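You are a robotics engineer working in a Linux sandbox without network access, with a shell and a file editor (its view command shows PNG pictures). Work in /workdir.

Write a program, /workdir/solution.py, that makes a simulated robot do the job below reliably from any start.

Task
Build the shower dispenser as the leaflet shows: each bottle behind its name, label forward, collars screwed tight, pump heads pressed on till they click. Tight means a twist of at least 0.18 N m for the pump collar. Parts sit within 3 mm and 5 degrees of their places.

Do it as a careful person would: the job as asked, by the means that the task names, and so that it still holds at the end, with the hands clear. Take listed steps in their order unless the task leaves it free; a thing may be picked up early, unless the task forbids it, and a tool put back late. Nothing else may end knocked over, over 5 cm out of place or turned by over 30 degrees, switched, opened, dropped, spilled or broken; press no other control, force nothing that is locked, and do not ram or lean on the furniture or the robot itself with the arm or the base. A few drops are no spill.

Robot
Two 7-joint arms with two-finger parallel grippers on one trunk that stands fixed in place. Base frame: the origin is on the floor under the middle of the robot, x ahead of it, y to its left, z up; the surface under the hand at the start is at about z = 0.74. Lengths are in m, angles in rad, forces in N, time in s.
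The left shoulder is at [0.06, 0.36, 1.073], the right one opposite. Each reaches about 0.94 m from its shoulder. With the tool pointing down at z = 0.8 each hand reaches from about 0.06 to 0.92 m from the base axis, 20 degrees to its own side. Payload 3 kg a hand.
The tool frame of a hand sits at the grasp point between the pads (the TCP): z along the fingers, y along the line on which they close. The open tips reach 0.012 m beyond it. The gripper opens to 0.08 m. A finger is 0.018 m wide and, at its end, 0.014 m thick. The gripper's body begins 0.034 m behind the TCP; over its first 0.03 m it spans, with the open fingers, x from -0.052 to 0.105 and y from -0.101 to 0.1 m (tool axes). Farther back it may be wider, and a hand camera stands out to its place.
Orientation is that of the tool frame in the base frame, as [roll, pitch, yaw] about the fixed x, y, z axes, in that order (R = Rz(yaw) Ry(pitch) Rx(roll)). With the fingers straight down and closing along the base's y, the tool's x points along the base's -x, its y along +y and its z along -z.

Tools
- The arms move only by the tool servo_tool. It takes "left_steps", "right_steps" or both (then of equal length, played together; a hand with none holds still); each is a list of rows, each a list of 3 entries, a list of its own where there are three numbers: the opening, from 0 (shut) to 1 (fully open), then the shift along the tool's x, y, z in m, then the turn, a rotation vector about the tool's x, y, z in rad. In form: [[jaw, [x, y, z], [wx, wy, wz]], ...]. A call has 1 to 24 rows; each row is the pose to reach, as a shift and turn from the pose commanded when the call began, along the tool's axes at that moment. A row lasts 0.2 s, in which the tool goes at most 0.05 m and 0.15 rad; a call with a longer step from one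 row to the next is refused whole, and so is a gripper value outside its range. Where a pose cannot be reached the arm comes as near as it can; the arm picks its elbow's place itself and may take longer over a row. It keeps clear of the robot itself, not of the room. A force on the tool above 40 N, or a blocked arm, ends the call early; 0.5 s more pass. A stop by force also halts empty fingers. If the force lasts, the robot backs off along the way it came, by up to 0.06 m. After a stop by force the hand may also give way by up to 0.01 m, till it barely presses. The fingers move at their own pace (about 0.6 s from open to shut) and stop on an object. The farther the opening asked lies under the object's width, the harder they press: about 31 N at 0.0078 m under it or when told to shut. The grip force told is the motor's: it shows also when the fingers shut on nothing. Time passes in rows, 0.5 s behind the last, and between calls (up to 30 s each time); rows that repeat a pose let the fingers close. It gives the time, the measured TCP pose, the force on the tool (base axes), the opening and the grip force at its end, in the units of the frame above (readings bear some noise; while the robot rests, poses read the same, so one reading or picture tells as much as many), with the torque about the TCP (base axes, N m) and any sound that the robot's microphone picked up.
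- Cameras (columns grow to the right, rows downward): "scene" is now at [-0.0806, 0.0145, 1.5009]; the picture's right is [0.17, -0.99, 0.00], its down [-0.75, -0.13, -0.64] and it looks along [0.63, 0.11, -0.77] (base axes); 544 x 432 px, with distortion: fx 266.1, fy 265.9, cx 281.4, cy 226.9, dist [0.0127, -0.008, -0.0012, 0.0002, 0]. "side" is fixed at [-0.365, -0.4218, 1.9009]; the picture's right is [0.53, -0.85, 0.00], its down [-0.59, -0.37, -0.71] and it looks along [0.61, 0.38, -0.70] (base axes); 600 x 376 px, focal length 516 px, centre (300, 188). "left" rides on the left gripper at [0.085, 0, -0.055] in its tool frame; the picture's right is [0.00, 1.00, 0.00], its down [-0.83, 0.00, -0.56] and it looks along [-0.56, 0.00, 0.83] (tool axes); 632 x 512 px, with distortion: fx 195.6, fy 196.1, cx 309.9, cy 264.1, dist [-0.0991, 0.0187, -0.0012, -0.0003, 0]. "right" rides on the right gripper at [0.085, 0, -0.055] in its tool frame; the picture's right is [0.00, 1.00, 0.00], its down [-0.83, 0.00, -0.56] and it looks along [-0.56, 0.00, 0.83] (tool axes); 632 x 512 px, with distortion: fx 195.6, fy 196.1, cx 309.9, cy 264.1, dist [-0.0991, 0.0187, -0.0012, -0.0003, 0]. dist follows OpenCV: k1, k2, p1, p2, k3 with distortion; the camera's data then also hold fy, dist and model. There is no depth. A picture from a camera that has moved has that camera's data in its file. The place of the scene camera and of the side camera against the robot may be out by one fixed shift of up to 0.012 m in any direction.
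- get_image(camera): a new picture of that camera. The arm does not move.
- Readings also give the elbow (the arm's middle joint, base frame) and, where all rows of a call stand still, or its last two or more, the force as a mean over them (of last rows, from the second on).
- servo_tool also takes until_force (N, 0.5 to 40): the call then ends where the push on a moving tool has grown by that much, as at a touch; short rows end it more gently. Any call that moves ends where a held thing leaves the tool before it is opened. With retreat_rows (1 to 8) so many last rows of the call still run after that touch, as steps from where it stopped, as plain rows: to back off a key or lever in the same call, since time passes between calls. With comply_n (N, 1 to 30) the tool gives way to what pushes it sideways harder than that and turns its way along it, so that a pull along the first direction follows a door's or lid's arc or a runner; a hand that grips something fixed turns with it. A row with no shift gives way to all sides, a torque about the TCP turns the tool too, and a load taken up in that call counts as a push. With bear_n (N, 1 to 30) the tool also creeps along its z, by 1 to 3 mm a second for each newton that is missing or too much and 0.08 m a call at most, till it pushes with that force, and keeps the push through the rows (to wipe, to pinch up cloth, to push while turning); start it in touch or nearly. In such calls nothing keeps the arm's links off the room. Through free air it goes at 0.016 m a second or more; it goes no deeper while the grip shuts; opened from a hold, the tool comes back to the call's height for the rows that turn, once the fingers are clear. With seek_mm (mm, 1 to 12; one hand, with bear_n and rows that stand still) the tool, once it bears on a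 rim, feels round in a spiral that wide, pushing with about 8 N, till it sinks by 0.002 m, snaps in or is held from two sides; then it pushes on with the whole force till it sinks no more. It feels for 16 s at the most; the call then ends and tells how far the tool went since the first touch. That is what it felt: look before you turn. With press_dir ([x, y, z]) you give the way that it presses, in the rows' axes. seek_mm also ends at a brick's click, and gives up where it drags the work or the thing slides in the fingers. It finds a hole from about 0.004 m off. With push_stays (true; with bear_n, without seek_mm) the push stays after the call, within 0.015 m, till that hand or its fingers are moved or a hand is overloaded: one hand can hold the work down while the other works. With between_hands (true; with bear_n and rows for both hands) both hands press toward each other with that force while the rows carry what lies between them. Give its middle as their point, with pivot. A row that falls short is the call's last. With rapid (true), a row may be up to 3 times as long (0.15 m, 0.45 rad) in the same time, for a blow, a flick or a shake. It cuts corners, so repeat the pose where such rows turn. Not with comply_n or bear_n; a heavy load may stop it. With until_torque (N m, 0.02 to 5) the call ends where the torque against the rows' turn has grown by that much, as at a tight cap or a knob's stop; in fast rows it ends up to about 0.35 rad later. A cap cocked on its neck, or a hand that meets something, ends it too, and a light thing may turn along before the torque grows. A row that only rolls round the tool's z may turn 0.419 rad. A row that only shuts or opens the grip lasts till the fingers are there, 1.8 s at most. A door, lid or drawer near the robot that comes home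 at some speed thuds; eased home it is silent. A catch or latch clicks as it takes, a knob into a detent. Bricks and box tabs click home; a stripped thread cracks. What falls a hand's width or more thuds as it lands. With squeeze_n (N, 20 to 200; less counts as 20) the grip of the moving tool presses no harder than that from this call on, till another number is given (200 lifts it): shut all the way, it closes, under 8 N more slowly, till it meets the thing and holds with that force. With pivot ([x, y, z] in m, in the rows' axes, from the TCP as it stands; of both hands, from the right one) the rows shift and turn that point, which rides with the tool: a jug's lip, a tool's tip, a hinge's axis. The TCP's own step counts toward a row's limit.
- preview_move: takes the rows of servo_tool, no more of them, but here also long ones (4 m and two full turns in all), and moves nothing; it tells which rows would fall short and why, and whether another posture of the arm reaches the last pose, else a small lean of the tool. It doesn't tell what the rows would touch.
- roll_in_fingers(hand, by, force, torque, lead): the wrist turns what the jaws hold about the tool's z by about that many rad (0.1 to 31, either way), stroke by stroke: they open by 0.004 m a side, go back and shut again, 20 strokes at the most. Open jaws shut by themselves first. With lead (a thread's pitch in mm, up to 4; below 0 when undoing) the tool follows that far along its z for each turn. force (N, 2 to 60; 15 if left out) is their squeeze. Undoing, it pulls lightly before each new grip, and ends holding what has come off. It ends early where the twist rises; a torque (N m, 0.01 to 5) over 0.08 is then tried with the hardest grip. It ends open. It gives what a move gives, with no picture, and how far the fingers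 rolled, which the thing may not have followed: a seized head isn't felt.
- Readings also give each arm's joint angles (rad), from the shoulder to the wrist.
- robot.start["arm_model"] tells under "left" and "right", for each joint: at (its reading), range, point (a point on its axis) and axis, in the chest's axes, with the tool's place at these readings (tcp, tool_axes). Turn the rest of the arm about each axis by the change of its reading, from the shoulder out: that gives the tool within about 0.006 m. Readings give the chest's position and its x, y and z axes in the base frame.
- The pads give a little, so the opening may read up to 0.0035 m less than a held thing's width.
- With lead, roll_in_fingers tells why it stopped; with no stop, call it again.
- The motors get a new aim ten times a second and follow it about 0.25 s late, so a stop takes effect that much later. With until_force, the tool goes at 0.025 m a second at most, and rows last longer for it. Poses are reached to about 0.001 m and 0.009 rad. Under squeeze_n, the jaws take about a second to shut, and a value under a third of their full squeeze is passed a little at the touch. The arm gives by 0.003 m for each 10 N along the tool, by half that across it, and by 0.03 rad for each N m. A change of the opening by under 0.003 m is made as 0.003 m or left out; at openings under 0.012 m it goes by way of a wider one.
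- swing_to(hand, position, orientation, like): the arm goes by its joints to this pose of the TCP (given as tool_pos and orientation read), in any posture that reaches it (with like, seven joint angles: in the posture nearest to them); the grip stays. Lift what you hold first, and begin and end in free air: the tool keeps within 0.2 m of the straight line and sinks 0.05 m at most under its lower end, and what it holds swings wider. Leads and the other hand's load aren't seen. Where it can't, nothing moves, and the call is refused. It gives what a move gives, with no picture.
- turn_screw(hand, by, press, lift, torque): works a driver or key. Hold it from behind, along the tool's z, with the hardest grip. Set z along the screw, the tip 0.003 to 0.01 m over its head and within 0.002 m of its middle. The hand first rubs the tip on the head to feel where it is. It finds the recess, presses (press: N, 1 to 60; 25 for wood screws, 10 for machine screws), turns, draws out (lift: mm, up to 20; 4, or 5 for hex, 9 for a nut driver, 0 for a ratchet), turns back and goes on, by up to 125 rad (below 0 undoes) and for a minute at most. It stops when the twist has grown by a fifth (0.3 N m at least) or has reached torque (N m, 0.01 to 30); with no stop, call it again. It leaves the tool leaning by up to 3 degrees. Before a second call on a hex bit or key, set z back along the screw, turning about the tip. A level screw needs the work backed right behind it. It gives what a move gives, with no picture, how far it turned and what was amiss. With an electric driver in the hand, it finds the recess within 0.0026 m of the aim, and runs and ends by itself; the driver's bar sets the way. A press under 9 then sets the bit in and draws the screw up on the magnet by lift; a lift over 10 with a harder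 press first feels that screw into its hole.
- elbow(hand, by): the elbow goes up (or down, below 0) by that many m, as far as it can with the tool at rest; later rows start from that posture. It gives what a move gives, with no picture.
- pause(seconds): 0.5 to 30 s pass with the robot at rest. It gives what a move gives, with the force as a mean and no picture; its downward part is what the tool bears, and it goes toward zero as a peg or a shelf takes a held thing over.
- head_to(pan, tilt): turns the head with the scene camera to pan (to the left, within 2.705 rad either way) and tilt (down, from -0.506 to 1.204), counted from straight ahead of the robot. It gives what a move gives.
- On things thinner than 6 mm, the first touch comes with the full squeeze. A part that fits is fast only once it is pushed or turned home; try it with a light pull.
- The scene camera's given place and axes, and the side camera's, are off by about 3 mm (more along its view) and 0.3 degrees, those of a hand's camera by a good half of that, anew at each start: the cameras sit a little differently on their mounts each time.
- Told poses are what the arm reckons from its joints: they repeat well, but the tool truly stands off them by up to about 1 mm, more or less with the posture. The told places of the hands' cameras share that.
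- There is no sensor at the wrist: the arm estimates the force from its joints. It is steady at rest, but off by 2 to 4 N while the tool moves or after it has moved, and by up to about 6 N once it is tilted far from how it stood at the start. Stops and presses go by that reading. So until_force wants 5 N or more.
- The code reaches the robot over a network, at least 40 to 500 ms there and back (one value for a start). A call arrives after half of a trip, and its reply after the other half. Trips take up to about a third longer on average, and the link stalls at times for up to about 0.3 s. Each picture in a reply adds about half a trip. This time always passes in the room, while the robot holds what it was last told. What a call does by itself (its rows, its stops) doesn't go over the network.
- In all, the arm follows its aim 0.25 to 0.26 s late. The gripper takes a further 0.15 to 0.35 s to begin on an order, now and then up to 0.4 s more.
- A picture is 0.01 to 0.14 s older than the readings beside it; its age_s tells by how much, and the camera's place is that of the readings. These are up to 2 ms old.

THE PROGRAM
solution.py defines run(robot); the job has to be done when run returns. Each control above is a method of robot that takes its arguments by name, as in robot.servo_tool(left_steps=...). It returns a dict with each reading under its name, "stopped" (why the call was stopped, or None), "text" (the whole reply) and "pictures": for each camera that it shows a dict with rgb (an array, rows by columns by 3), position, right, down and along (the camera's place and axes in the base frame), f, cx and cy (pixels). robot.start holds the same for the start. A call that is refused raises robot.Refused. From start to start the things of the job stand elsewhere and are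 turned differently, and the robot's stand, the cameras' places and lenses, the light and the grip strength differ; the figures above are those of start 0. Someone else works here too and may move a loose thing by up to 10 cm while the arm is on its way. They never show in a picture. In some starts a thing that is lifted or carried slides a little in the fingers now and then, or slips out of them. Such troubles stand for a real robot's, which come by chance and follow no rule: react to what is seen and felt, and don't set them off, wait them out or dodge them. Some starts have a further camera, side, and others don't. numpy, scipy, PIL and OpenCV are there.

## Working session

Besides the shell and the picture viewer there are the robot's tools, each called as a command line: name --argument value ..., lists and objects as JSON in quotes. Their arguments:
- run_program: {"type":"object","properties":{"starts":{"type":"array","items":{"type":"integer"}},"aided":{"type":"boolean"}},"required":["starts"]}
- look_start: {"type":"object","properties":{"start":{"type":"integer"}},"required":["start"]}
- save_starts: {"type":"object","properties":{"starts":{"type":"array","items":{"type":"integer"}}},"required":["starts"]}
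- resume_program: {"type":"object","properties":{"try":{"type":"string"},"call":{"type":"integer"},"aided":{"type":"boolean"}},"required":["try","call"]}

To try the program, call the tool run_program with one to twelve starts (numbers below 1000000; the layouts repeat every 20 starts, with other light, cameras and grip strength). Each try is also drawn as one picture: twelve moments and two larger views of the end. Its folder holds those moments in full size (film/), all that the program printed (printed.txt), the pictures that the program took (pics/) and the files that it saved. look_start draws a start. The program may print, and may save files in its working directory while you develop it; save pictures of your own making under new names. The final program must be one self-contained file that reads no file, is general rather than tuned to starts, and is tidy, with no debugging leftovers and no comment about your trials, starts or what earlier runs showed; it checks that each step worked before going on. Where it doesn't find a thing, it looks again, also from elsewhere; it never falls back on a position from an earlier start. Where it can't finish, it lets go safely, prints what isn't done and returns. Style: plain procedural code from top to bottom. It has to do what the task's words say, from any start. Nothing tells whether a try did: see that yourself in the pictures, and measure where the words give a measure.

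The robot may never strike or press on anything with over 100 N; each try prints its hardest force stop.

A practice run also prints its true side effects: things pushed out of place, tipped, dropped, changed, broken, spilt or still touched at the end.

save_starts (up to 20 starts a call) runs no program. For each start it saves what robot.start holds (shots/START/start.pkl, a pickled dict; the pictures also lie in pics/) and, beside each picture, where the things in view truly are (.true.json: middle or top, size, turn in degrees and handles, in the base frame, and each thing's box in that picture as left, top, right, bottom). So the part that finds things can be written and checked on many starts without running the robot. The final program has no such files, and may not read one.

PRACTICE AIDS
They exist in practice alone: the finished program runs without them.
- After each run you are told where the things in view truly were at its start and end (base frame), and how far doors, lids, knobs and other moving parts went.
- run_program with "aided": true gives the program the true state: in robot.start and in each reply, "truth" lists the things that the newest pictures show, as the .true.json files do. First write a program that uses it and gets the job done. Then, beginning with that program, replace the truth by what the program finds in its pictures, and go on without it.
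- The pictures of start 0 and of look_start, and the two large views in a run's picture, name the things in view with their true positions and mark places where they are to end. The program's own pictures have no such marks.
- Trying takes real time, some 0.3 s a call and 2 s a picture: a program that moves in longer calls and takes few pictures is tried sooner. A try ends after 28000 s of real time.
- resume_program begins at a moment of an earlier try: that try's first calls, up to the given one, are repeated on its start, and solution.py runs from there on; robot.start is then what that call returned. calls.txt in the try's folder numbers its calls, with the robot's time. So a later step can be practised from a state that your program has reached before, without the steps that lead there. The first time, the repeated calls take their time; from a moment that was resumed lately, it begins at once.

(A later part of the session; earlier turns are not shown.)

```bash
cd /workdir && cat src/a_base.py src/b_shapes.py
```

```text
"""Builds the shower dispenser as its leaflet shows.

Order of work: three bottles into the caddy, the locking bar over their necks, three pumps,
three collars screwed tight, three pump heads pressed on.

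Everything is found by laying models of the parts on the edges in the hand cameras' pictures.
Poses are 4 x 4 matrices in the base frame. The kit frame lies on the board under the middle of
the caddy, with the name plates toward -x. A part's frame lies in the middle of its foot, with
its label or spout toward -x.
"""
from functools import lru_cache
from itertools import islice, product
from types import SimpleNamespace

import cv2
import numpy as np
from numpy.linalg import inv, norm
from scipy.spatial.transform import Rotation

DEG = np.pi / 180
HANDS = ('left', 'right')
SIDE = {'left': 1, 'right': -1}
DOWN = np.diag([-1.0, 1.0, -1.0, 1.0])

# What the program knows at present: the robot, its last reply, the kit, the parts, the hands.
world = SimpleNamespace()


class Trouble(Exception):
    """A step did not go as it should."""


# ---------------------------------------------------------------- poses and solids

def shift(x=0.0, y=0.0, z=0.0):
    T = np.eye(4)
    T[:3, 3] = x, y, z
    return T


def spin(x=0.0, y=0.0, z=0.0):
    T = np.eye(4)
    T[:3, :3] = cv2.Rodrigues(np.array([x, y, z], float))[0]
    return T


def twist(d):
    return shift(*d[:3]) @ spin(*d[3:])


def untwist(T):
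    return np.r_[T[:3, 3], Rotation.from_matrix(T[:3, :3]).as_rotvec()]


def apply(T, P):
    return P @ T[:3, :3].T + T[:3, 3]


def wrap(angle):
    return (angle + np.pi) % (2 * np.pi) - np.pi


def yaw_of(T):
    return np.arctan2(T[1, 0], T[0, 0])


def lean_of(T):
    return np.arccos(np.clip(T[2, 2], -1, 1))


def grid(*axes):
    return np.stack(np.meshgrid(*axes, indexing='ij'), -1).reshape(-1, len(axes))


def span(reach, step):
    return step * np.arange(-round(reach / step), round(reach / step) + 1)


def box(x, y, z0, z1, at=np.eye(4)):
    """A solid is (is it round, pose of its middle, half sizes)."""
    return False, at @ shift(z=(z0 + z1) / 2), np.array([x, y, z1 - z0]) / 2


def rod(diameter, z0, z1, at=np.eye(4)):
    return True, at @ shift(z=(z0 + z1) / 2), np.array([diameter, diameter, z1 - z0]) / 2


def placed(solids, T):
    return [(is_round, T @ middle, half) for is_round, middle, half in solids]


def line_points(a, b, step):
    """Rows of point and tangent along a line."""
    a, b = np.array(a, float), np.array(b, float)
    n = max(1, round(norm(b - a) / step))
    points = a + np.outer((np.arange(n) + 0.5) / n, b - a)
    return np.hstack([points, np.tile((b - a) / norm(b - a), (n, 1))])


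def carried(T, edges):
    return np.hstack([apply(T, edges[:, :3]), edges[:, 3:] @ T[:3, :3].T])


def rims(solid, step):
    """Points and tangents on the sharp edges of a solid; a flat one has a single rim."""
    is_round, T, (a, b, c) = solid
    levels = (c, -c) if c else (0,)
    if is_round:
        t = np.linspace(0, 2 * np.pi, max(10, int(2 * np.pi * a / step)), endpoint=False)
        lines = [np.c_[a * np.cos(t), a * np.sin(t), 0 * t + z, -np.sin(t), np.cos(t), 0 * t] for z in levels]
    else:
        corners = [(a, b), (-a, b), (-a, -b), (a, -b)]
        lines = [line_points((*corners[i - 1], z), (*corners[i], z), step) for i in range(4) for z in levels]
        lines += [line_points((x, y, -c), (x, y, c), step) for x, y in corners if c]
    return carried(T, np.vstack(lines))


def flanks(solid, eye, step):
    """Points and tangents on the two lines that bound a rod as seen from eye."""
    _, T, (radius, _, c) = solid
    x, y, _ = (eye - T[:3, 3]) @ T[:3, :3]
    aside = np.arccos(min(1, radius / max(np.hypot(x, y), 1e-9)))
    feet = [(radius * np.cos(t), radius * np.sin(t)) for t in np.arctan2(y, x) + np.array([aside, -aside])]
    return carried(T, np.vstack([line_points((*foot, -c), (*foot, c), step) for foot in feet]))


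def hidden(P, eye, solids, grow):
    """Which points have one of the solids between them and the eye."""
    out = np.zeros(len(P), bool)
    for is_round, T, half in solids:
        half = half + grow
        p = (P - T[:3, 3]) @ T[:3, :3]
        d = (eye - T[:3, 3]) @ T[:3, :3] - p + 1e-12
        t0, t1 = (-half - p) / d, (half - p) / d
        enter, leave = np.minimum(t0, t1).max(1), np.maximum(t0, t1).min(1)
        if is_round:
            a, b = (d[:, :2] ** 2).sum(1), (p[:, :2] * d[:, :2]).sum(1)
            root = np.sqrt(np.maximum(b * b - a * ((p[:, :2] ** 2).sum(1) - half[0] ** 2), 0))
            enter, leave = np.maximum(enter, (-b - root) / a), np.minimum(leave, (-b + root) / a)
        out |= np.maximum(enter, 0) < np.minimum(leave, 1)
    return out


def ring(diameter, z, at=np.eye(4)):
    return rod(diameter, z, z, at)


def model(step, sharp=(), blunt=(), marks=()):
    """A shape made of solids with sharp rims, solids without, and flat marks on them."""
    return dict(step=step, solids=[*sharp, *blunt], edges=np.vstack([rims(s, step) for s in (*sharp, *marks)]))


# ---------------------------------------------------------------- the kit and the hand

SLOTS = (-0.068, 0.0, 0.068)
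POSTS = (-0.105, 0.105)
RACK = box(0.036, 0.1696, 0, 0.0798, shift(0.06, -0.24))
FIXTURES = [RACK] + [box(0.05, 0.007, 0, 0.008, shift(-0.14, y)) for y in (-0.034, 0.034)]
LEAFLET = box(0.4, 1.2, 0, 0.3, shift(0.42))
BOARD = model(0.006, [box(0.319, 0.699, -0.012, 0, shift(-0.03))] + FIXTURES,
              marks=[box(0.3126, 0.6926, 0, 0, shift(-0.03))])
CADDY = model(0.006, [box(0.062, 0.236, 0, 0.0297)] + [rod(0.0078, 0.0297, 0.13, shift(0, y)) for y in POSTS],
              marks=[box(0.0395, 0.0476, 0.0297, 0.0297, shift(0, y)) for y in SLOTS])
SPOUT = shift(z=0.0137) @ spin(y=-90 * DEG)
SHAPES = {
    'bottle': model(0.003, [box(0.0374, 0.0454, 0, 0.0948), rod(0.0259, 0.0948, 0.1162)],
                    marks=[ring(0.0175, 0.1162)]),
    'bar': model(0.004, [box(0.0397, 0.2355, 0, 0.008)],
                 marks=[ring(0.0289, 0.008, shift(0, y)) for y in SLOTS]
                 + [ring(0.0092, 0.008, shift(0, y)) for y in POSTS]),
    'pump': model(0.002, [rod(0.0117, 0.078, 0.0961)],
                  [rod(0.0047, 0, 0.05), rod(0.0152, 0.055, 0.0765), rod(0.0251, 0.0765, 0.078),
                   rod(0.0068, 0.0961, 0.1031)], [ring(0.0251, 0.078), ring(0.0052, 0.1041)]),
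    'collar': model(0.002, [], [rod(0.034, 0.0008, 0.0138)],
                    [ring(0.0332, 0.0003), ring(0.0334, 0.0143), ring(0.0129, 0.0143)]),
    'head': model(0.002, [], [rod(0.0203, 0, 0.0168), rod(0.0052, 0.009, 0.0276, SPOUT)],
                  [ring(0.0202, 0), ring(0.0179, 0.0181),
                   ring(0.0052, 0.0103, SPOUT), ring(0.0052, 0.0276, SPOUT)]),
}
LABEL = rims(box(0.0474, 0.0381, 0.0189, 0.0189, shift(z=0.057) @ spin(y=-90 * DEG)), 0.003)
LABELLED = dict(SHAPES['bottle'], edges=np.vstack([SHAPES['bottle']['edges'], LABEL]))


def shape_of(thing):
    """A part's model; a bottle's has the label once it is known on which face that is."""
    return LABELLED if thing.label_weight >= 0.5 else SHAPES[thing.kind]


def grip(tip, width, ways, spare=0.024, ahead=0.0, across=0.0):
    """A way to hold a part: the height of the finger tips over its foot, its width there, the turns of the
    hand about it in degrees, how much wider the jaws open, and how far off its axis they take it."""
    return SimpleNamespace(spot=(ahead, across, tip), width=width, ways=ways, spare=spare)


ANY = range(0, 360, 5)
PAST_SPOUT = [way + turn for way in (0, 180) for turn in (0, -10, 10, -20, 20, -28, 28)]

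# The first grip of a kind is the best; the others serve where room is short, the bar's last one by two holes.
GRIPS = {
    'bottle': [grip(0.097, 0.026, ANY)],
    'bar': [grip(tip, 0.04, [90, 270]) for tip in (-0.005, 0.0015)]
           + [grip(0.002, 0.0454, [0, 180], 0.009, across=0.034)],
    'pump': [grip(0.08, 0.012, ANY)],
    'collar': [grip(0.002, 0.034, ANY, 0.016), grip(0.004, 0.034, ANY, 0.016, ahead=-0.006)],
    'head': [grip(0.002, 0.0204, ways, 0.016) for ways in ([0, 180], PAST_SPOUT)]
            + [grip(0.005, 0.0204, PAST_SPOUT, 0.016, ahead=-0.005)],
}
# A bottle that has fallen over may also be taken by its body, if need be by its upper edges alone.
BODY_GRIPS = [grip(tip, width, [way + turn for turn in (0, 180, -10, 10, 170, 190)[:6 if ahead else 2]], ahead=ahead)
              for ahead in (0, -0.017, 0.017) for tip in (0.07, 0.04, 0.012)
              for width, way in ((0.0454, 0), (0.0374, 90))]

# alike: turns after which the part looks the same
# seat: height of its foot in the dispenser, over the board
# above: how far over its seat it is lined up
# slack: how far over its seat it may be let go
KINDS = {
    'bottle': SimpleNamespace(alike=[0], seat=0.007, above=0.03, slack=0.004),
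    'bar': SimpleNamespace(alike=[0, 180], seat=0.102, above=0.035, slack=0.005),
    'pump': SimpleNamespace(alike=ANY, seat=0.047, above=0.084, slack=0.005),
    'collar': SimpleNamespace(alike=ANY, seat=0.12, above=0.036, slack=0.02),
    'head': SimpleNamespace(alike=[0], seat=0.143, above=0.015, slack=0.0065),
}
SCREWED_SEAT = 0.114
PITCH = 0.003

# Where parts are kept in the kit.
STORES = {'bar': [shift(-0.14, 0, 0.008)], 'pump': [shift(0.06, y, 0.004) for y in (-0.18, -0.24, -0.3)]}


def toppled(kind, turn, lean):
    """A part turned about its axis and tipped over by so many degrees, resting on the ground."""
    points = np.vstack([rims(solid, 0.001)[:, :3] for solid in SHAPES[kind]['solids']])
    T = spin(y=lean * DEG) @ spin(z=turn * DEG)
    x, y, _ = apply(T, np.array([0, 0, 0.055]))
    return shift(-x, -y, -apply(T, points)[:, 2].min()) @ T


# How parts can rest on the ground, the likeliest first: standing, lying, leaning on something.
RESTS = {
    'bottle': [[np.eye(4)], [toppled('bottle', turn, 90) for turn in (0, 90)],
               [toppled('bottle', turn, lean) for turn in (0, 90) for lean in (*range(12, 85, 11), 101, 112)],
               [toppled('bottle', turn, 90) for turn in (22, 45, 68, 112, 135, 158)]],
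    'bar': [[np.eye(4)], [shift(z=0.008)]],
    'pump': [[toppled('pump', 0, lean) for lean in (82.5, 109)],
             [toppled('pump', 0, lean) for lean in range(10, 75, 9)]],
    'collar': [[np.eye(4)]],
    'head': [[np.eye(4)]],
}

# The outline of one black finger pad as the hand's camera sees it, from the pad's gripping face.
PAD = np.vstack([line_points(a, b, 0.0005) for a, b in (
    ((-0.009, 0.002, -0.0054), (-0.009, 0.0065, -0.0054)),
    ((0.009, 0.002, 0.0092), (0.009, 0.007, 0.0092)),
    ((-0.007, 0.008, -0.006), (0.006, 0.008, -0.006)),
    ((0.0089, 0.0094, -0.004), (0.0089, 0.0093, 0.007)))])


def pad_edges(opening):
    edges = carried(shift(y=opening / 2), PAD)
    return np.vstack([edges, edges * [1, -1, 1, 1, -1, 1]])


def hand_solids(opening):
    """What of the hand can stand in its own camera's way."""
    tips = [box(0.019, 0.015, -0.0065, 0.0095, shift(y=s * (opening / 2 + 0.007))) for s in (1, -1)]
    roots = [box(0.022, 0.024, -0.04, -0.003, shift(y=s * (opening / 2 + 0.019))) for s in (1, -1)]
    return tips + roots + [box(0.05, 0.22, -0.1, -0.029)]


def shell(x0, x1, y0, y1, z0, z1, step):
    """Points on the sides and the leading face of a block in the tool frame."""
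    P = grid(*[np.linspace(a, b, int((b - a) / step) + 2) for a, b in ((x0, x1), (y0, y1), (z0, z1))])
    return P[np.isin(P[:, 0], (x0, x1)) | np.isin(P[:, 1], (y0, y1)) | (P[:, 2] == z1)]


PALM = np.vstack([shell(-0.024, 0.024, -0.104, 0.104, -0.1, -0.034, 0.01),
                  shell(-0.033, 0.033, -0.035, 0.035, -0.115, -0.08, 0.012),
                  shell(-0.045, 0.045, -0.045, 0.045, -0.2, -0.115, 0.02),
                  shell(-0.053, -0.03, -0.017, 0.017, -0.086, -0.044, 0.012),
                  shell(0.06, 0.113, -0.015, 0.015, -0.087, -0.05, 0.01)])
FINGER = np.vstack([grid(np.linspace(-0.009, 0.009, 5), np.linspace(0, 0.014 + 0.26 * (0.012 - z), 4), [z])
                    for z in np.linspace(0.012, -0.034, 10)])


def hand_points(opening):
    finger = FINGER + [0, opening / 2, 0]
    return np.vstack([PALM, finger, finger * [1, -1, 1]])
```

```bash
cd /workdir && cat src/e_plan.py
```

```text
# ---------------------------------------------------------------- reach, room and grasps

NO_WAY = SimpleNamespace(cost=np.inf)
# Grips that cost more than this are a last resort.
FAIR = 8.9
# The turns, in degrees from that at its goal, with which a part may be set down on its way.
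RELAY_TURNS = range(-160, 161, 40)


def shoulder(hand):
    return np.array([0.06, 0.36 * SIDE[hand], 1.073])


def bearing(hand, point):
    x, y, _ = point - shoulder(hand)
    return np.arctan2(y, x)


def easy_yaw(hand, point):
    """The hand's turn that leaves the last joint in the middle of its range."""
    return bearing(hand, point) - SIDE[hand] * 45 * DEG


def hand_pose(point, yaw, tilt=0.0):
    """Fingers down; at yaw 0 they close along y, with the camera on the robot's side."""
    return shift(*point) @ spin(z=yaw) @ spin(y=tilt) @ DOWN


def split(hand, T):
    """Position, yaw and lean of a tool pose, such that blending them keeps the wrist in its range."""
    axis = np.cross([0, 0, -1], T[:3, 2])
    lean = axis * np.arctan2(norm(axis), -T[2, 2]) / max(norm(axis), 1e-12)
    easy = easy_yaw(hand, T[:3, 3])
    yaw = easy + wrap(yaw_of(spin(*-lean) @ T @ DOWN) - easy)
    return np.r_[T[:3, 3], yaw, apply(spin(z=-yaw), lean)[:2]]


def join(v):
    return shift(*v[:3]) @ spin(z=v[3]) @ spin(v[4], v[5]) @ DOWN


def wrist_of(T):
    return T[:3, 3] - 0.207 * T[:3, 2]


def stretch(hand, T):
    """The distance from the shoulder to the wrist's middle joint that a tool pose asks for."""
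    d = wrist_of(T) - shoulder(hand)
    along = d @ T[:3, 2]
    return np.hypot(np.sqrt(d @ d - along * along) - 0.088, along)


def within_reach(hand, T):
    """The pose, drawn level toward the shoulder if it lies beyond the arm's reach."""
    while stretch(hand, T) > 0.709:
        T = shift(*apply(spin(z=bearing(hand, T[:3, 3])), np.array([-0.003, 0, 0]))) @ T
    return T


def parking_spot(side):
    return apply(world.kit, np.array([-0.15, 0.28 * side, 0.3]))


def arm_cost(hand, T, lift):
    """How awkward a tool pose, and the same pose lifted, is for the arm with its elbow up."""
    reach = max(stretch(hand, T), stretch(hand, shift(z=lift) @ T))
    heading = bearing(hand, wrist_of(T))
    out, _, up = apply(spin(z=-heading), wrist_of(T) - shoulder(hand))
    forward, sideways, down = apply(spin(z=-heading), T[:3, 2])
    # A hand in line with the forearm can lean sideways only if the elbow swings far out.
    bend = (np.arctan2(out - 0.088, -up) - np.arctan2(forward, -down)
            - np.interp(stretch(hand, T), (0.3, 0.5, 0.7), (1.16, 0.92, 0.45)))
    roll = SIDE[hand] * (split(hand, T)[3] - heading)
    wound = abs(roll + 45 * DEG) + 0.7 * abs(sideways)
    # The elbow also swings outward as the wrist winds up; the arm has to stay over the work place.
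    ahead = np.interp(out, (0.5, 0.8), (0.12, 0.29))
    elbow = 0.36 + ahead * SIDE[hand] * np.sin(heading) + max(0, 0.02 - 0.033 * roll) * np.cos(heading)
    room = SIDE[hand] * world.kit[1, 3] + 0.415
    if (reach > 0.707 or wound > 138 * DEG or bend < -0.2 or abs(sideways) > 0.1 + max(0, bend)
            or elbow > max(0.35, room + 0.03) or SIDE[hand] * wrist_of(T)[1] > room + 0.05
            or norm((wrist_of(T) - parking_spot(-SIDE[hand]))[:2]) < 0.19):
        return np.inf
    return (150 * max(0, reach - 0.69) + 4 * max(0, wound - 110 * DEG) + 50 * max(0, elbow - room)
            + 0.2 * abs(roll + 0.4) + abs(sideways))


def obstacles(thing):
    """All else as upright prisms: frame, half lengths, corner radius and top."""
    prisms = []
    for is_round, T, half in blockers_for(thing) + placed([LEAFLET], world.kit):
        longest = T[:3, np.argmax(half * norm(T[:2, :3], axis=0))]
        frame = shift(*T[:3, 3]) @ spin(z=np.arctan2(longest[1], longest[0]))
        a, b, c = np.abs(frame[:3, :3].T @ T[:3, :3]) @ half
        radius = min(a, b) if is_round and abs(T[2, 2]) > 0.9 else 0
        prisms.append((frame, a - radius, b - radius, radius, T[2, 3] + c))
    return prisms


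def clearance(P, prisms):
    """The least gap, up to 0.03 m, between points and prisms; a gap in height counts threefold."""
    least, low, centre = 0.03, P[:, 2].min(), P[:, :2].mean(0)
    for frame, a, b, radius, top in prisms:
        if top > low - least / 3 and np.hypot(*(frame[:2, 3] - centre)) < 0.2 + a + b:
            near = P[P[:, 2] < top + least / 3]
            x, y = np.abs((near[:, :2] - frame[:2, 3]) @ frame[:2, :2]).T
            aside = np.hypot(np.maximum(x - a, 0), np.maximum(y - b, 0)) - radius
            least = min(least, np.maximum(aside, 3 * (near[:, 2] - top)).min())
    return least


def pose_cost(hand, T, points, prisms, lift=0.0):
    """How awkward a tool pose is: endless where the arm can't take it or the hand has no room."""
    upright = T[2, 2] < -np.cos(56 * DEG) and abs(T[2, 1]) < np.sin(14 * DEG)
    cost = arm_cost(hand, T, lift) if upright else np.inf
    if np.isinf(cost):
        return cost
    P = apply(T, points)
    gap, heights = clearance(P, prisms), P[:, 2] - ground(P, 0.003)
    if gap < 0.002 or heights.min() < 0.0008 or heights[:len(PALM)].min() < 0.004:
        return np.inf
    return cost + 400 * max(0, 0.012 - gap)


def ceiling(thing):
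    """A height at which a foot or finger passes over everything else."""
    return max(prism[-1] for prism in obstacles(thing)[:-1]) + 0.015


@lru_cache(maxsize=None)
def hold_pose(spot, yaw, tilt):
    """The tool pose in a part's frame with the finger tips at a grip's spot; angles in degrees."""
    height = 0.007 * np.cos(tilt * DEG) + 0.009 * abs(np.sin(tilt * DEG))
    return spin(z=yaw * DEG) @ hand_pose(np.add(spot, (0, 0, height)), 0, tilt * DEG) @ shift(z=-0.005)


def has_fallen(thing):
    return bool(lean_of(thing.pose) > 30 * DEG)


def fouls_itself(kind, hold):
    """Whether the palm would meet the very part that the fingers hold."""
    P = apply(hold, PALM)
    return any((np.abs(apply(inv(middle), P)) < half + 0.002).all(1).any()
               for _, middle, half in SHAPES[kind]['solids'])


def plan_grasp(thing, goal, alike, limit=np.inf):
    """The easiest way to take a part and set it down at goal, or at goal turned by one of alike.
    Where room is short the hand leans, or stands aside so that one finger draws the part in.
    A way that has been tried twice counts as harder."""
    prisms, top = obstacles(thing), ceiling(thing)
    grips = GRIPS[thing.kind] + BODY_GRIPS * (thing.kind == 'bottle' and has_fallen(thing))
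    asides = (0, -0.01, 0.01, -0.018, 0.018) if thing.kind in ('collar', 'head') else (0,)
    hands = [h for h in HANDS if (inv(world.kit) @ thing.pose)[1, 3] * SIDE[h] > -0.1]
    leans = np.array([lean_of(thing.pose), lean_of(goal)]) / DEG
    drawbacks = [min(i, 1) + 8 * any(g.spot[:2]) for i, g in enumerate(grips)]
    options = sorted((norm(leans - abs(tilt)) / 14 + 200 * abs(aside) + drawbacks[i], hand, i, tilt, aside)
                     for hand, i, tilt, aside in product(hands, range(len(grips)), range(-125, 126, 5), asides)
                     if np.abs(leans - abs(tilt)).max() < 57 and (i or abs(tilt) <= 90))
    best = NO_WAY
    for base, hand, i, tilt, aside in options:
        if base > min(best.cost - 0.5, limit):
            break
        spot, width, ways = grips[i].spot, grips[i].width, grips[i].ways
        if i and fouls_itself(thing.kind, hold_pose(spot, ways[0], tilt)):
            continue
        opening = width + (0.01 + 2 * abs(aside) if aside else grips[i].spare)
        wide, narrow = hand_points(opening), hand_points(width + 0.01)
        puts = {}
        for way in ways:
            take = hold_pose(spot, way, tilt) @ shift(y=aside)
            cost = base + pose_cost(hand, thing.pose @ take, wide, prisms, top - thing.pose[2, 3])
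            cost += 3 * (sum(np.abs(take - earlier.take).max() < 0.2 for earlier in thing.tried) // 2)
            for turn in alike if cost < best.cost else ():
                yaw = (way + turn) % 360
                if yaw not in puts:
                    puts[yaw] = pose_cost(hand, goal @ hold_pose(spot, yaw, tilt), narrow, prisms, top - goal[2, 3])
                total = cost + puts[yaw] + 0.3 * abs(wrap(yaw_of(thing.pose) - yaw_of(goal) - turn * DEG))
                if total < best.cost:
                    best = SimpleNamespace(cost=total, hand=hand, take=take, width=width, opening=opening,
                                           across=spot[1], goal=goal @ spin(z=turn * DEG))
    return best


def free_places(thing, rest, yaws):
    """Where on the board a part has room in the given rest, the places nearest to it first."""
    prisms, edges = obstacles(thing), SHAPES[thing.kind]['edges'][::3, :3]
    spots = apply(world.kit, grid(np.arange(-0.15, 0.1, 0.045), span(0.3, 0.05), [0]))
    for spot, yaw in product(sorted(spots, key=lambda p: norm(p - thing.pose[:3, 3])), yaws):
        place = shift(*spot) @ spin(z=yaw) @ rest
        P = apply(place, edges)
        if clearance(P, prisms) > 0.02 and ground(P).min() == world.kit[2, 3]:
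            yield place


def onward_cost(thing, place, goal):
    """The cost of a part's next move from place: to goal or, for a lying bottle, onto its foot."""
    start, thing.pose = thing.pose, place
    if thing.kind == 'bottle' and has_fallen(thing):
        foot = next(free_places(thing, np.eye(4), [yaw_of(goal)]), None)
        grasp = NO_WAY if foot is None else plan_grasp(thing, foot, RELAY_TURNS, FAIR)
    else:
        grasp = plan_grasp(thing, goal, KINDS[thing.kind].alike)
    thing.pose = start
    return grasp.cost


def plan_via(thing, places, goal, limit=np.inf):
    """The easiest among the first few ways to set a part down at one of places,
    from where it can go on toward goal, if that is given."""
    ways = []
    for place in places:
        later = 0 if goal is None else onward_cost(thing, place, goal)
        grasp = NO_WAY if np.isinf(later) else plan_grasp(thing, place, KINDS[thing.kind].alike, limit)
        if grasp is not NO_WAY:
            grasp.cost += later
            ways.append(grasp)
        if len(ways) == 25:
            break
    return min(ways, key=lambda way: way.cost, default=NO_WAY)


def plan_relay(thing, goal):
    """A move to a free place from which a part can be taken on to goal; or, for one that has fallen
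    over, to where it lies better."""
    if plan_grasp(thing, thing.pose, [0]) is NO_WAY:
        raise Trouble(f'there is no room to take the {thing.kind}')
    yaws = yaw_of(goal) + np.array(RELAY_TURNS) * DEG
    if thing.kind in STORES:
        standing = [world.kit @ store for store in STORES[thing.kind] if not overlaps(thing, world.kit @ store)]
    else:
        standing = list(islice(free_places(thing, np.eye(4), [0] if thing.kind == 'collar' else yaws), 90))
    lying = []
    if has_fallen(thing) and thing.kind != 'bar':
        turn = 22.5 * round(np.arctan2(thing.pose[2, 1], -thing.pose[2, 0]) / (22.5 * DEG))
        rest = toppled(thing.kind, turn, 90 if thing.kind == 'bottle' else 82.5)
        lying = [place for place in free_places(thing, rest, yaws)
                 if all(np.abs(place - earlier.goal).max() > 0.06 for earlier in thing.tried)]
    for route in ((standing, goal, FAIR), (lying, goal, FAIR), (standing, goal), (lying, goal), (lying, None)):
        grasp = plan_via(thing, *route)
        if grasp is not NO_WAY:
            return grasp
    raise Trouble(f'there is no way to take the {thing.kind}')


def viewpoint(hand, point, yaw):
    """A tool pose in easy reach from which the camera looks down on a point of the board."""
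    inward = shoulder(hand) + [0.4, -0.2 * SIDE[hand], 0] - point
    inward = np.r_[inward[:2] / norm(inward[:2]), 0]
    above = np.r_[point[:2], world.kit[2, 3] + 0.2]
    options = [(hand_pose(above + pull * inward, yaw + turn), 20 * pull + 2 * abs(turn))
               for pull in np.arange(0, 0.35, 0.03) for turn in span(60 * DEG, 20 * DEG)]
    points, prisms = hand_points(0.08), obstacles(None)
    return min(options, key=lambda option: option[1] + pose_cost(hand, option[0], points, prisms))[0]


def plan_strokes(collar):
    """The hand with the widest free arc round a collar, and that arc's ends."""
    point, prisms = np.r_[collar.pose[:2, 3], world.kit[2, 3] + 0.127], obstacles(collar)
    points, best = hand_points(0.042), (-np.inf,)
    for hand in HANDS:
        bonus = 0.5 * (hand == world.busy) - 100 * max(0, stretch(hand, hand_pose(point, 0)) - 0.69)
        low = None
        for yaw in easy_yaw(hand, point) + span(120 * DEG, 5 * DEG):
            T = hand_pose(point, yaw)
            if np.isinf(pose_cost(hand, T, points, prisms, 0.05)) or clearance(apply(T, points), prisms) < 0.0035:
                low = None
                continue
            low = yaw if low is None else low
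            if 30 * DEG < yaw - low < 202 * DEG:
                best = max(best, (yaw - low + bonus, hand, low, yaw))
    if len(best) == 1:
        raise Trouble('there is no room to turn a collar')
    return best[1:]


def plan_press(point):
    """The hand and the pose with which the shut fingers come straight down on a point most easily,
    the camera standing well to one side."""
    points, prisms = hand_points(0), obstacles(None)
    cost, hand, yaw = min((pose_cost(hand, hand_pose(point, yaw), points, prisms, 0.04) + 3 * abs(abs(yaw) - 1.2)
                           + 0.7 * (hand != world.busy), hand, yaw)
                          for hand in HANDS for yaw in span(90 * DEG, 10 * DEG))
    if np.isinf(cost):
        raise Trouble('a pump head is out of reach')
    return hand, hand_pose(point, yaw)
```

```bash
cd /workdir && cat src/f_move.py
```

```text
# ---------------------------------------------------------------- moving and looking

def reading(hand, name):
    return world.reply[f'{hand}_{name}']


def tool_pose(hand):
    """The measured tool pose, with the correction from the hand's last picture."""
    T = shift(*reading(hand, 'tool_pos'))
    T[:3, :3] = Rotation.from_euler('xyz', reading(hand, 'orientation')).as_matrix()
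    return world.correction[hand] @ T


def servo(hand, poses, opening=None, **options):
    """One call of rows; tells whether it ended at a touch that was asked for."""
    if opening is not None:
        world.opening[hand] = min(opening, 0.08)
    steps = [untwist(inv(world.aim[hand]) @ T) for T in poses]
    rows = [[float(world.opening[hand] / 0.08), d[:3].tolist(), d[3:].tolist()] for d in steps]
    world.reply = world.robot.servo_tool(**{f'{hand}_steps': rows}, **options)
    world.fast |= any(sound in str(world.reply.get('heard')) for sound in ('snap', 'click'))
    stopped = world.reply['stopped']
    short = any('out of reach' in name for name in world.reply)
    world.aim[hand] = tool_pose(hand) if stopped or short else poses[-1]
    if stopped and 'asked' not in stopped:
        raise Trouble(stopped)
    miss = untwist(inv(world.aim[hand]) @ poses[-1])
    if not stopped and (norm(miss[:3]) > 0.008 or norm(miss[3:]) > 0.06):
        raise Trouble('the arm does not reach')
    return bool(stopped)


def move(hand, T, opening=None, step=0.045, **options):
    """Goes straight to T in rows of at most step; tells whether a touch ended it."""
    while True:
        start = split(hand, world.aim[hand])
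        d = split(hand, T) - start
        turn = 0.4 if np.abs(d[[0, 1, 2, 4, 5]]).max() < 1e-6 else min(0.14, 4.5 * step + 0.01)
        n = int(max(norm(d[:3]) / step, (abs(d[3]) + norm(d[4:])) / turn)) + 1
        touched = servo(hand, [join(start + d * (i + 1) / n) for i in range(min(n, 24))], opening, **options)
        if touched or n <= 24:
            return touched


def rise(hand, by, step=0.045):
    move(hand, shift(z=by) @ world.aim[hand], step=step)


def set_jaws(hand, opening, **options):
    servo(hand, [world.aim[hand]], opening, **options)


def wait(seconds):
    world.reply = world.robot.pause(seconds=seconds)


def keep_elbow_up(hand):
    """Brings back an elbow that has swung to the side, where it could meet the walls."""
    heading = bearing(hand, wrist_of(world.aim[hand]))
    if abs(apply(spin(z=-heading), reading(hand, 'elbow') - shoulder(hand))[1]) > 0.06:
        world.reply = world.robot.elbow(hand=hand, by=0.2)


def travel(hand, T, opening=None):
    """Goes up, over everything on the board, and down to T; more slowly with a part in hand.
    A hand that leans far is set upright while it turns, or the elbow would swing out."""
    points = hand_points(0.08)
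    if world.held:
        points = np.vstack([points, apply(world.in_hand, SHAPES[world.held.kind]['edges'][:, :3])])
    route = [split(hand, world.aim[hand]), split(hand, T)]
    if max(norm(stop[4:]) for stop in route) > 27 * DEG and norm((route[1] - route[0])[3:]) > 10 * DEG:
        route[1:1] = [np.r_[stop[:4], 0, 0] for stop in route]
    hang = max(-(points @ join(stop)[2, :3]).min() for stop in route)
    height = max(ceiling(world.held) + hang, T[2, 3])
    lift, cruise = (0.016, 0.03) if world.held else (0.045, 0.045)
    if world.aim[hand][2, 3] < height - 0.002:
        move(hand, within_reach(hand, shift(z=height - world.aim[hand][2, 3]) @ world.aim[hand]), step=lift)
    for start, end in zip(route, route[1:]):
        for waypoint in np.linspace(start, end, 2 + int(norm((end - start)[4:]) / (20 * DEG)))[1:]:
            waypoint[2] = height
            move(hand, within_reach(hand, join(waypoint)), opening, cruise)
            keep_elbow_up(hand)
    if norm((world.aim[hand] - T)[:3, 3]) > 0.0005:
        move(hand, within_reach(hand, T), step=cruise)


def park(hand):
    travel(hand, hand_pose(parking_spot(SIDE[hand]), yaw_of(world.kit)))


def use(hand):
    """Only one hand is over the work at a time."""
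    if world.busy not in (None, hand):
        park(world.busy)
    world.busy = hand


def snapshot(hand):
    """A picture from the hand at rest, placed by the arm's readings."""
    wait(0.7)
    picture = world.robot.get_image(camera=hand)['pictures'][hand]
    world.aim[hand] = tool_pose(hand)
    world.mount.setdefault(hand, inv(world.aim[hand]) @ camera_pose(picture))
    return make_view(picture, hand, world.aim[hand], reading(hand, 'opening'))


def look(hand):
    """A picture placed by the kit in it, which also corrects the hand's own place."""
    world.correction[hand] = world.bias[hand]
    view = snapshot(hand)
    if world.held:
        world.held.pose = view['tool'] @ world.in_hand
    world.correction[hand] = align(view) @ world.bias[hand]
    world.aim[hand] = view['tool']
    if world.held:
        world.held.pose = view['tool'] @ world.in_hand
    return view


def look_at_caddy(hand):
    """A picture from over the caddy, and how the caddy has shifted since it was last seen."""
    for _ in range(2):
        view = look(hand)
        change = follow_caddy(view)
        if change is not None:
            return view, change
        rise(hand, 0.04, 0.016)
    raise Trouble('the caddy is not to be seen')


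def views_from(hand, places, take=look):
    """Pictures from over each (point, yaw)."""
    use(hand)
    views = []
    for point, yaw in places:
        travel(hand, viewpoint(hand, point, yaw), 0.08)
        views.append(take(hand))
    return views
```

```bash
cd /workdir && cat src/g_steps.py
```

```text
# ---------------------------------------------------------------- finding everything

def overview(hand):
    """Places from which a hand sees its half of the board from two sides."""
    return [(apply(world.kit, np.array([x, y * SIDE[hand], 0])), yaw_of(world.kit) + yaw * SIDE[hand] * DEG)
            for x, y, yaw in ((-0.08, 0.05, 0), (-0.03, 0.23, 0), (0, 0.23, -90))]


def find_work_place():
    """Finds the kit and calibrates both cameras on it; gives the pictures taken for that."""
    for x in (None, 0.4, 0.55):
        for hand in HANDS if x else ():
            move(hand, hand_pose((x, 0.22 * SIDE[hand], 1.08), 0))
        world.kit = world.caddy = find_kit([snapshot(hand) for hand in HANDS])
        if world.kit is not None:
            break
    else:
        raise Trouble('the kit is not to be seen')
    park('left')
    views = []
    for hand, kit_sigma in (('right', 0.005), ('left', 0.001)):
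        own = views_from(hand, overview(hand), snapshot)
        kit = calibrate(hand, own, kit_sigma)
        if not views:
            world.kit = world.caddy = kit
        world.bias[hand] = world.kit @ inv(kit)
        views += own
    for view in views:
        view['tool'] = world.bias[view['hand']] @ view['tool']
        align(view)
    return views


def survey():
    """Finds all parts; gives the bottle for each slot, by the colours of bottles and name plates."""
    views = find_work_place()
    for kind in KINDS:
        locate(of_kind(kind), views, apply(world.kit, np.array([-0.03, 0, 0])), 0.38)
    find_missing()
    plates = [apply(world.caddy, grid([-0.0312], y + span(0.024, 0.002), np.arange(0.009, 0.022, 0.002)))
              for y in SLOTS]
    order = np.argsort([redness(plate, views, solids_of(world.things)) for plate in plates])
    for bottle in of_kind('bottle'):
        bottle.hue = bottle_hue(bottle.pose, views, blockers_for(bottle))
    return dict(zip(order, sorted(of_kind('bottle'), key=lambda t: t.hue)))


def lose(thing, point):
    thing.pose, thing.last_seen = None, point.copy()


def drop_stale(views, point):
    """Forgets the places of the loose parts round a point that the pictures show to be empty."""
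    for thing in world.things:
        if thing.pose is not None and thing.slot is None and norm((thing.pose[:3, 3] - point)[:2]) < 0.2:
            _, support, shown = fit_resting(thing, thing.pose, views)
            if support < 0.25 and shown > 0.8:
                lose(thing, thing.pose[:3, 3])


def look_round(thing):
    """Looks for a part round the place where it was last seen."""
    point = thing.last_seen
    side = (inv(world.kit) @ shift(*point))[1, 3]
    hand = world.busy if abs(side) < 0.1 else 'left' if side > 0 else 'right'
    views = views_from(hand, [(point, easy_yaw(hand, point) + SIDE[hand] * turn * DEG) for turn in (50, -40)])
    drop_stale(views, point)
    if thing.seat is not None and norm((thing.seat[:3, 3] - point)[:2]) < 0.03:
        thing.pose, support = fit_seated(thing, thing.seat, views)
        if support < SURE or not is_near(thing, thing.seat, 0.025):
            thing.pose = None
    locate([thing], views, point, 0.17, thorough=True)


def find_missing():
    """Looks for parts that are not where they were: round their last place, then everywhere."""
    for thing in world.things:
        if thing.pose is None and thing.last_seen is not None:
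            look_round(thing)
    for far_side in (False, True):
        if all(t.pose is not None for t in world.things):
            return
        views = []
        for hand in sorted(HANDS, key=lambda h: h != world.busy):
            places = overview(hand)
            if far_side:
                places = [(point + [0.09, 0, 0], yaw - SIDE[hand] * 60 * DEG) for point, yaw in places]
            views += views_from(hand, places)
        for kind in KINDS:
            locate(of_kind(kind), views, world.kit[:3, 3], 0.55)
    for thing in world.things:
        if thing.pose is None:
            raise Trouble(f'a {thing.kind} is not to be found')


def check_loose_parts(view, thing):
    """Follows the part to be taken, and makes sure that it and those round it are still there."""
    start = thing.pose
    thing.pose, support, _ = fit_any_turn(thing, start, [view])
    if support < 0.38:
        lose(thing, start[:3, 3])
    drop_stale([view], start[:3, 3])
    if any(t.pose is None for t in world.things):
        raise Trouble('a part has been moved')
    if thing.kind == 'bottle':
        read_label(thing, view)
    change = untwist(inv(start) @ thing.pose)
    if norm(change[:3]) > 0.004 or norm(change[3:]) > 8 * DEG:
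        raise Trouble(f'the {thing.kind} is not quite where it was')


def make_sure_of_label(bottle):
    """Looks squarely at the broad faces of a standing bottle till it is clear which has the label."""
    hand = 'left' if (inv(world.kit) @ bottle.pose)[1, 3] > -0.1 else 'right'
    easy = easy_yaw(hand, bottle.pose[:3, 3])
    for yaw in sorted(yaw_of(bottle.pose) + np.array([0, np.pi]), key=lambda yaw: abs(wrap(yaw - easy))):
        if bottle.label_weight < 0.5:
            point = bottle.pose[:3, 3] - 0.07 * np.array([np.cos(yaw), np.sin(yaw), 0])
            read_label(bottle, views_from(hand, [(point, yaw)])[0])


# ---------------------------------------------------------------- taking and setting down

def holds(hand):
    return reading(hand, 'grip_force') > 5 and -0.005 < reading(hand, 'opening') - world.width < 0.003


def pick(thing, grasp):
    hand = grasp.hand
    use(hand)
    travel(hand, shift(z=0.05) @ thing.pose @ grasp.take, grasp.opening)
    above = look(hand)
    check_loose_parts(above, thing)
    if move(hand, thing.pose @ grasp.take, until_force=8):
        if world.aim[hand][2, 3] - (thing.pose @ grasp.take)[2, 3] > 0.002:
            raise Trouble(f'the hand met something on its way to the {thing.kind}')
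    view = snapshot(hand)
    pose, _, _ = fit_resting(thing, thing.pose, [above, view], height=0.0005)
    if fit_resting(thing, pose, [view], FINE[-1:])[1] < 0.28 or norm((pose - thing.pose)[:3, 3]) > 0.004:
        raise Trouble(f'the {thing.kind} is not between the fingers')
    world.width = grasp.width
    set_jaws(hand, 0, squeeze_n=200)
    if not holds(hand):
        raise Trouble(f'the fingers did not close on the {thing.kind}')
    # The fingers draw the part to their middle.
    aside = (inv(view['tool']) @ grip_frame(view['tool'], pose))[1, 3] + grasp.across
    world.held, world.in_hand = thing, shift(y=-aside) @ inv(view['tool']) @ pose
    world.origin = thing.pose = view['tool'] @ world.in_hand
    world.fast = False


def seat_over(base, goal, view):
    """The goal, moved over the top of the part underneath as the picture shows that."""
    shape = shape_of(base)
    top = shift(z=shape['edges'][:, 2].max())
    pose, support, _ = fit(shape, base.pose, [view], blockers_for(base), base.pose @ top,
                           [0.001, 0.001, 0.0001, 0.006, 0.006, 0.01])
    if support > 0.3:
        base.pose = pose
    return shift(*(base.pose @ top - goal)[:2, 3]) @ goal


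def line_up(thing, hand, goal, base, height):
    """Brings the held part over its goal and measures both; gives the goal as seen."""
    for _ in range(3):
        move(hand, shift(z=height) @ goal @ inv(world.in_hand), step=0.02)
        if not holds(hand):
            raise Trouble(f'the {thing.kind} has left the fingers')
        view, shifted = look_at_caddy(hand) if thing.seat is not None else (look(hand), np.eye(4))
        if norm((shifted @ goal - goal)[:3, 3]) > 0.01:
            raise Trouble('the caddy has been moved')
        goal = shifted @ goal
        thing.pose = fit_held(thing, view)
        change = untwist(inv(view['tool'] @ world.in_hand) @ thing.pose)
        world.in_hand = inv(view['tool']) @ thing.pose
        if base:
            goal = seat_over(base, goal, view)
        if norm(change[:3]) < 0.002 and norm(change[3:]) < 3 * DEG:
            break
    return goal


def press_down(hand, depth):
    """A firm, slow push straight down."""
    move(hand, shift(z=-depth) @ world.aim[hand], step=0.001, until_force=28)


def is_fast(hand):
    """Whether the held head is on its stem: it has clicked, or the collar under it follows a short pull."""
    if not world.fast:
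        start = world.aim[hand]
        collar = min(of_kind('collar'), key=lambda t: norm((t.pose - start)[:2, 3]))
        rise(hand, 0.008, 0.003)
        pose, _ = fit_seated(collar, collar.pose, [snapshot(hand)])
        world.fast = pose[2, 3] - collar.pose[2, 3] > 0.003
        move(hand, start, step=0.003)
    return world.fast


def clicks_on(hand, went_in):
    """Presses the held head home, unless it stands on the stem's rim; tells whether it has taken hold."""
    if not (went_in or is_fast(hand)):
        return False
    press_down(hand, 0.02)
    return is_fast(hand)


def lower(thing, hand, goal, base):
    """Carries the held part to its goal and lets it down till it rests there.
    Where it catches on a rim, it tries again a little to each side."""
    kind = KINDS[thing.kind]
    on_open_board = thing.seat is None and thing.kind not in STORES
    slack = 0.012 if on_open_board else kind.slack
    high = max(kind.above, ceiling(thing) - goal[2, 3])
    travel(hand, shift(z=high) @ goal @ inv(world.in_hand))
    if high > kind.above + 0.005:
        goal = line_up(thing, hand, goal, base, high)
    for aside in 0.0012 * np.array([(0, 0), (-1, 0), (1, 0), (0, -1), (0, 1)]):
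        goal = line_up(thing, hand, goal, base, kind.above)
        seated = shift(*world.aim[hand][:2, :2] @ aside) @ goal @ inv(world.in_hand)
        move(hand, shift(z=kind.above - 0.002) @ seated)
        move(hand, shift(z=-0.004) @ seated, until_force=8)
        went_in = world.aim[hand][2, 3] - seated[2, 3] < slack
        if thing.kind == 'head' and base:
            went_in = clicks_on(hand, went_in)
        if went_in:
            return goal
        rise(hand, seated[2, 3] + kind.above - world.aim[hand][2, 3], 0.016)
    raise Trouble(f'the {thing.kind} does not go in')


def let_go(hand):
    thing = world.held
    thing.pose = tool_pose(hand) @ world.in_hand
    set_jaws(hand, world.width + 0.01)
    world.held = None
    rise(hand, 0.05, 0.025)


def see_at(thing, seat, view):
    """Measures a part that should now rest at seat or a little over it."""
    thing.pose, support = fit_seated(thing, seat, [view])
    if support < 0.36:
        lose(thing, seat[:3, 3])
        raise Trouble(f'the {thing.kind} is not where it was put')
    if thing.kind == 'bottle':
        read_label(thing, view)
    if thing.kind == 'head':
        thing.pose = fit_any_turn(thing, thing.pose, [view])[0]


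def seat_of(kind, slot):
    return world.caddy @ shift(0, SLOTS[slot], KINDS[kind].seat)


def is_near(thing, goal, height):
    d = thing.pose[:3, 3] - goal[:3, 3]
    return norm(d[:2]) < 0.0035 and -0.007 < d[2] < height


def faces(thing, goal):
    turned = min(abs(wrap(yaw_of(thing.pose) - yaw_of(goal) - turn * DEG)) for turn in KINDS[thing.kind].alike)
    return turned < 3.5 * DEG and lean_of(thing.pose) < 4 * DEG


def free_hand():
    """Puts back what is still held, unless it is a head on its stem, and opens the fingers."""
    hand, thing = world.busy, world.held
    wait(1.0)
    world.aim[hand] = tool_pose(hand)
    if thing and holds(hand):
        back = (thing.seat if world.fast and thing.seat is not None else world.origin) @ inv(world.in_hand)
        if norm((world.aim[hand] - back)[:2, 3]) > 0.01:
            travel(hand, shift(z=KINDS[thing.kind].above) @ back)
        drop = max(0, (world.aim[hand] - back)[2, 3] + 0.002)
        move(hand, shift(z=-drop) @ world.aim[hand], until_force=8)
        let_go(hand)
    elif thing:
        world.held = None
        lose(thing, world.aim[hand][:3, 3])
    if world.opening[hand] == 0:
        set_jaws(hand, reading(hand, 'opening') + 0.01)


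def regain():
    """After trouble: frees the hand, looks for what is missing, and checks the caddy's place."""
    for tries_left in (2, 1, 0):
        try:
            free_hand()
            find_missing()
            travel(world.busy, viewpoint(world.busy, world.caddy[:3, 3], yaw_of(world.caddy)))
            look_at_caddy(world.busy)
            return
        except Trouble:
            if not tries_left:
                raise


def persist(step, *arguments):
    """Repeats a step till it tells that it is done, clearing up after any trouble."""
    reason = 'a part does not come to sit in its place'
    for _ in range(24):
        try:
            if step(*arguments):
                return
        except Trouble as error:
            reason = str(error)
            regain()
    raise Trouble(reason)


def bring(thing, slot, base):
    """Takes a part to its seat, or to a place from which it can be taken there."""
    thing.seat = seat_of(thing.kind, slot)
    fallen = thing.kind == 'bottle' and has_fallen(thing)
    if thing.kind == 'bottle' and not fallen:
        make_sure_of_label(thing)
    grasp = NO_WAY if fallen else plan_grasp(thing, thing.seat, KINDS[thing.kind].alike)
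    if grasp is NO_WAY:
        grasp, thing.seat, base = plan_relay(thing, thing.seat), None, None
    thing.tried.append(grasp)
    pick(thing, grasp)
    goal = lower(thing, grasp.hand, grasp.goal, base)
    let_go(grasp.hand)
    see_at(thing, goal, look(grasp.hand))


def install(thing, slot, base=None):
    """One try at putting a part in its place; tells whether it sits there."""
    def sits():
        seat = seat_of(thing.kind, slot)
        return is_near(thing, seat, 0.002) and faces(thing, seat)

    if thing.kind == 'head':
        if not is_near(thing, seat_of('head', slot), 0.012):
            bring(thing, slot, base)
        elif not faces(thing, world.caddy):
            turn_spout(thing)
        if is_near(thing, seat_of('head', slot), 0.012):
            press_home(thing)
    elif not sits():
        bring(thing, slot, base)
    if sits():
        thing.slot = slot
    return thing.slot is not None


def turn_spout(head):
    """Turns a head on its stem till the spout points to the front."""
    turn = spin(z=wrap(yaw_of(world.caddy) - yaw_of(head.pose)))
    grasp = plan_grasp(head, head.pose @ turn, [0])
    if grasp is NO_WAY:
        raise Trouble('there is no way to turn a pump head')
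    pick(head, grasp)
    move(grasp.hand, head.pose @ turn @ inv(world.in_hand), step=0.01)
    let_go(grasp.hand)


def press_home(head):
    """Presses on a head's top with the shut fingers, which seats it fully and sets it straight.
    Then looks at it from the side, where its spout stands out against the bar."""
    hand, touch = plan_press(head.pose[:3, 3] + [0, 0, 0.034])
    use(hand)
    travel(hand, touch, 0)
    press_down(hand, 0.024)
    move(hand, shift(z=0.02) @ touch)
    set_jaws(hand, 0.06)
    see_at(head, shift(*head.pose[:3, 3]) @ spin(z=yaw_of(world.caddy)), look(hand))


# ---------------------------------------------------------------- screwing

def stroke(hand, point, low, high, squeeze):
    """One turn of the collar to the right, ended gently; gives the twist that it then holds against."""
    move(hand, hand_pose(point, high), 0.042)
    set_jaws(hand, 0, squeeze_n=squeeze)
    if not 0.029 < reading(hand, 'opening') < 0.037:
        raise Trouble('the fingers did not close on the collar')
    unloaded = reading(hand, 'wrist_torque')[2]
    sink = 0.0005 + PITCH * (high - low) / (2 * np.pi)
    move(hand, hand_pose(point - [0, 0, sink], low + 7 * DEG), until_torque=0.28)
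    for _ in range(4):
        servo(hand, [world.aim[hand] @ spin(z=turn * DEG) for turn in (3.5, 7)])
        loaded = reading(hand, 'wrist_torque')[2]
        if loaded - unloaded > 0.3 or split(hand, world.aim[hand])[3] < low + 7 * DEG:
            break
    set_jaws(hand, 0.042, squeeze_n=200)
    return loaded - reading(hand, 'wrist_torque')[2]


def screw(collar):
    """Turns a collar down till two strokes in a row show well over the twist that is asked;
    tells whether it is then down on its neck."""
    hand, low, high = plan_strokes(collar)
    use(hand)
    height = world.kit[2, 3] + 0.13
    travel(hand, hand_pose((*collar.pose[:2, 3], height + 0.045), high), 0.046)
    view, _ = look_at_caddy(hand)
    see_at(collar, collar.pose, view)
    point = np.r_[collar.pose[:2, 3], height]
    move(hand, hand_pose(point + [0, 0, 0.035], high), step=0.02)
    if move(hand, hand_pose(point, high), until_force=8) and world.aim[hand][2, 3] > height + 0.002:
        raise Trouble('the hand met something on its way to the collar')
    twists = [0, 0]
    while min(twists[-2:]) < 0.22 or sum(twists[-2:]) < 0.6:
        if (len(twists) - 6) * (high - low) > 1000 * DEG:
            raise Trouble('a collar does not get tight')
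        twists.append(stroke(hand, point, low, high, 25 + 2 * sum(0.13 < t < 0.3 for t in twists)))
    rise(hand, 0.045)
    view, _ = look_at_caddy(hand)
    seat = shift(*collar.pose[:2, 3], world.kit[2, 3] + SCREWED_SEAT)
    see_at(collar, seat, view)
    return is_near(collar, seat, 0.002)


# ---------------------------------------------------------------- the job

def in_slot(kind, slot):
    return next(t for t in of_kind(kind) if t.slot == slot)


def urgency(bottle):
    """A bottle that has dropped on or beside the caddy goes first; one that lies elsewhere waits for more room.
    One that gives trouble again and again lets the others have their turn."""
    x, y, _ = apply(inv(world.caddy) @ bottle.pose, np.array([0, 0, 0.055]))
    if plan_grasp(bottle, bottle.pose, [0]) is NO_WAY:
        return -np.inf
    return (1 if abs(x) < 0.11 and abs(y) < 0.13 else -has_fallen(bottle)) - len(bottle.tried) // 4


def install_bottles(bottles):
    """One try with the next bottle; tells whether all are in."""
    slot = max((slot for slot in range(3) if bottles[slot].slot is None), key=lambda s: urgency(bottles[s]))
    install(bottles[slot], slot)
    return all(bottle.slot is not None for bottle in bottles.values())


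def install_any(kind, slot, under):
    """One try with the loose part of a kind that is at the slot already, or is the easiest to bring."""
    seat = seat_of(kind, slot)
    thing = min((t for t in of_kind(kind) if t.slot is None),
                key=lambda t: -1 if is_near(t, seat, 0.03) else plan_grasp(t, seat, KINDS[kind].alike).cost)
    return install(thing, slot, in_slot(under, slot))


def build(undone):
    persist(install_bottles, survey())
    undone.remove('bottles')
    persist(install, of_kind('bar')[0], 1)
    undone.remove('locking bar')
    for slot in (2, 1, 0):
        persist(install_any, 'pump', slot, 'bottle')
    undone.remove('pumps')
    for slot in (2, 1, 0):
        persist(install_any, 'collar', slot, 'pump')
        persist(screw, in_slot('collar', slot))
    undone.remove('collars')
    for slot in (2, 1, 0):
        persist(install_any, 'head', slot, 'pump')
    undone.remove('pump heads')


def stand_clear():
    """Takes the working hand away from the work, empty."""
    if world.busy:
        free_hand()
        park(world.busy)


def run(robot):
    kinds = ['bar'] + ['bottle', 'pump', 'collar', 'head'] * 3
    vars(world).update(robot=robot, reply=robot.start, kit=None, busy=None, held=None, fast=False, mount={}, bias={})
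    world.things = [SimpleNamespace(kind=kind, pose=None, last_seen=None, seat=None, slot=None, hue=None,
                                    label_weight=0.0, tried=[]) for kind in kinds]
    world.correction = {hand: np.eye(4) for hand in HANDS}
    world.opening = {hand: 0.08 for hand in HANDS}
    world.aim = {hand: tool_pose(hand) for hand in HANDS}
    undone = ['bottles', 'locking bar', 'pumps', 'collars', 'pump heads']
    try:
        build(undone)
    except (Trouble, robot.Refused) as error:
        print(f'Stopped: {error}. Not done: {", ".join(undone)}.')
    try:
        stand_clear()
    except (Trouble, robot.Refused) as error:
        print(f'The hand is not clear of the work: {error}.')
    if not undone:
        print('The dispenser is built.')
```

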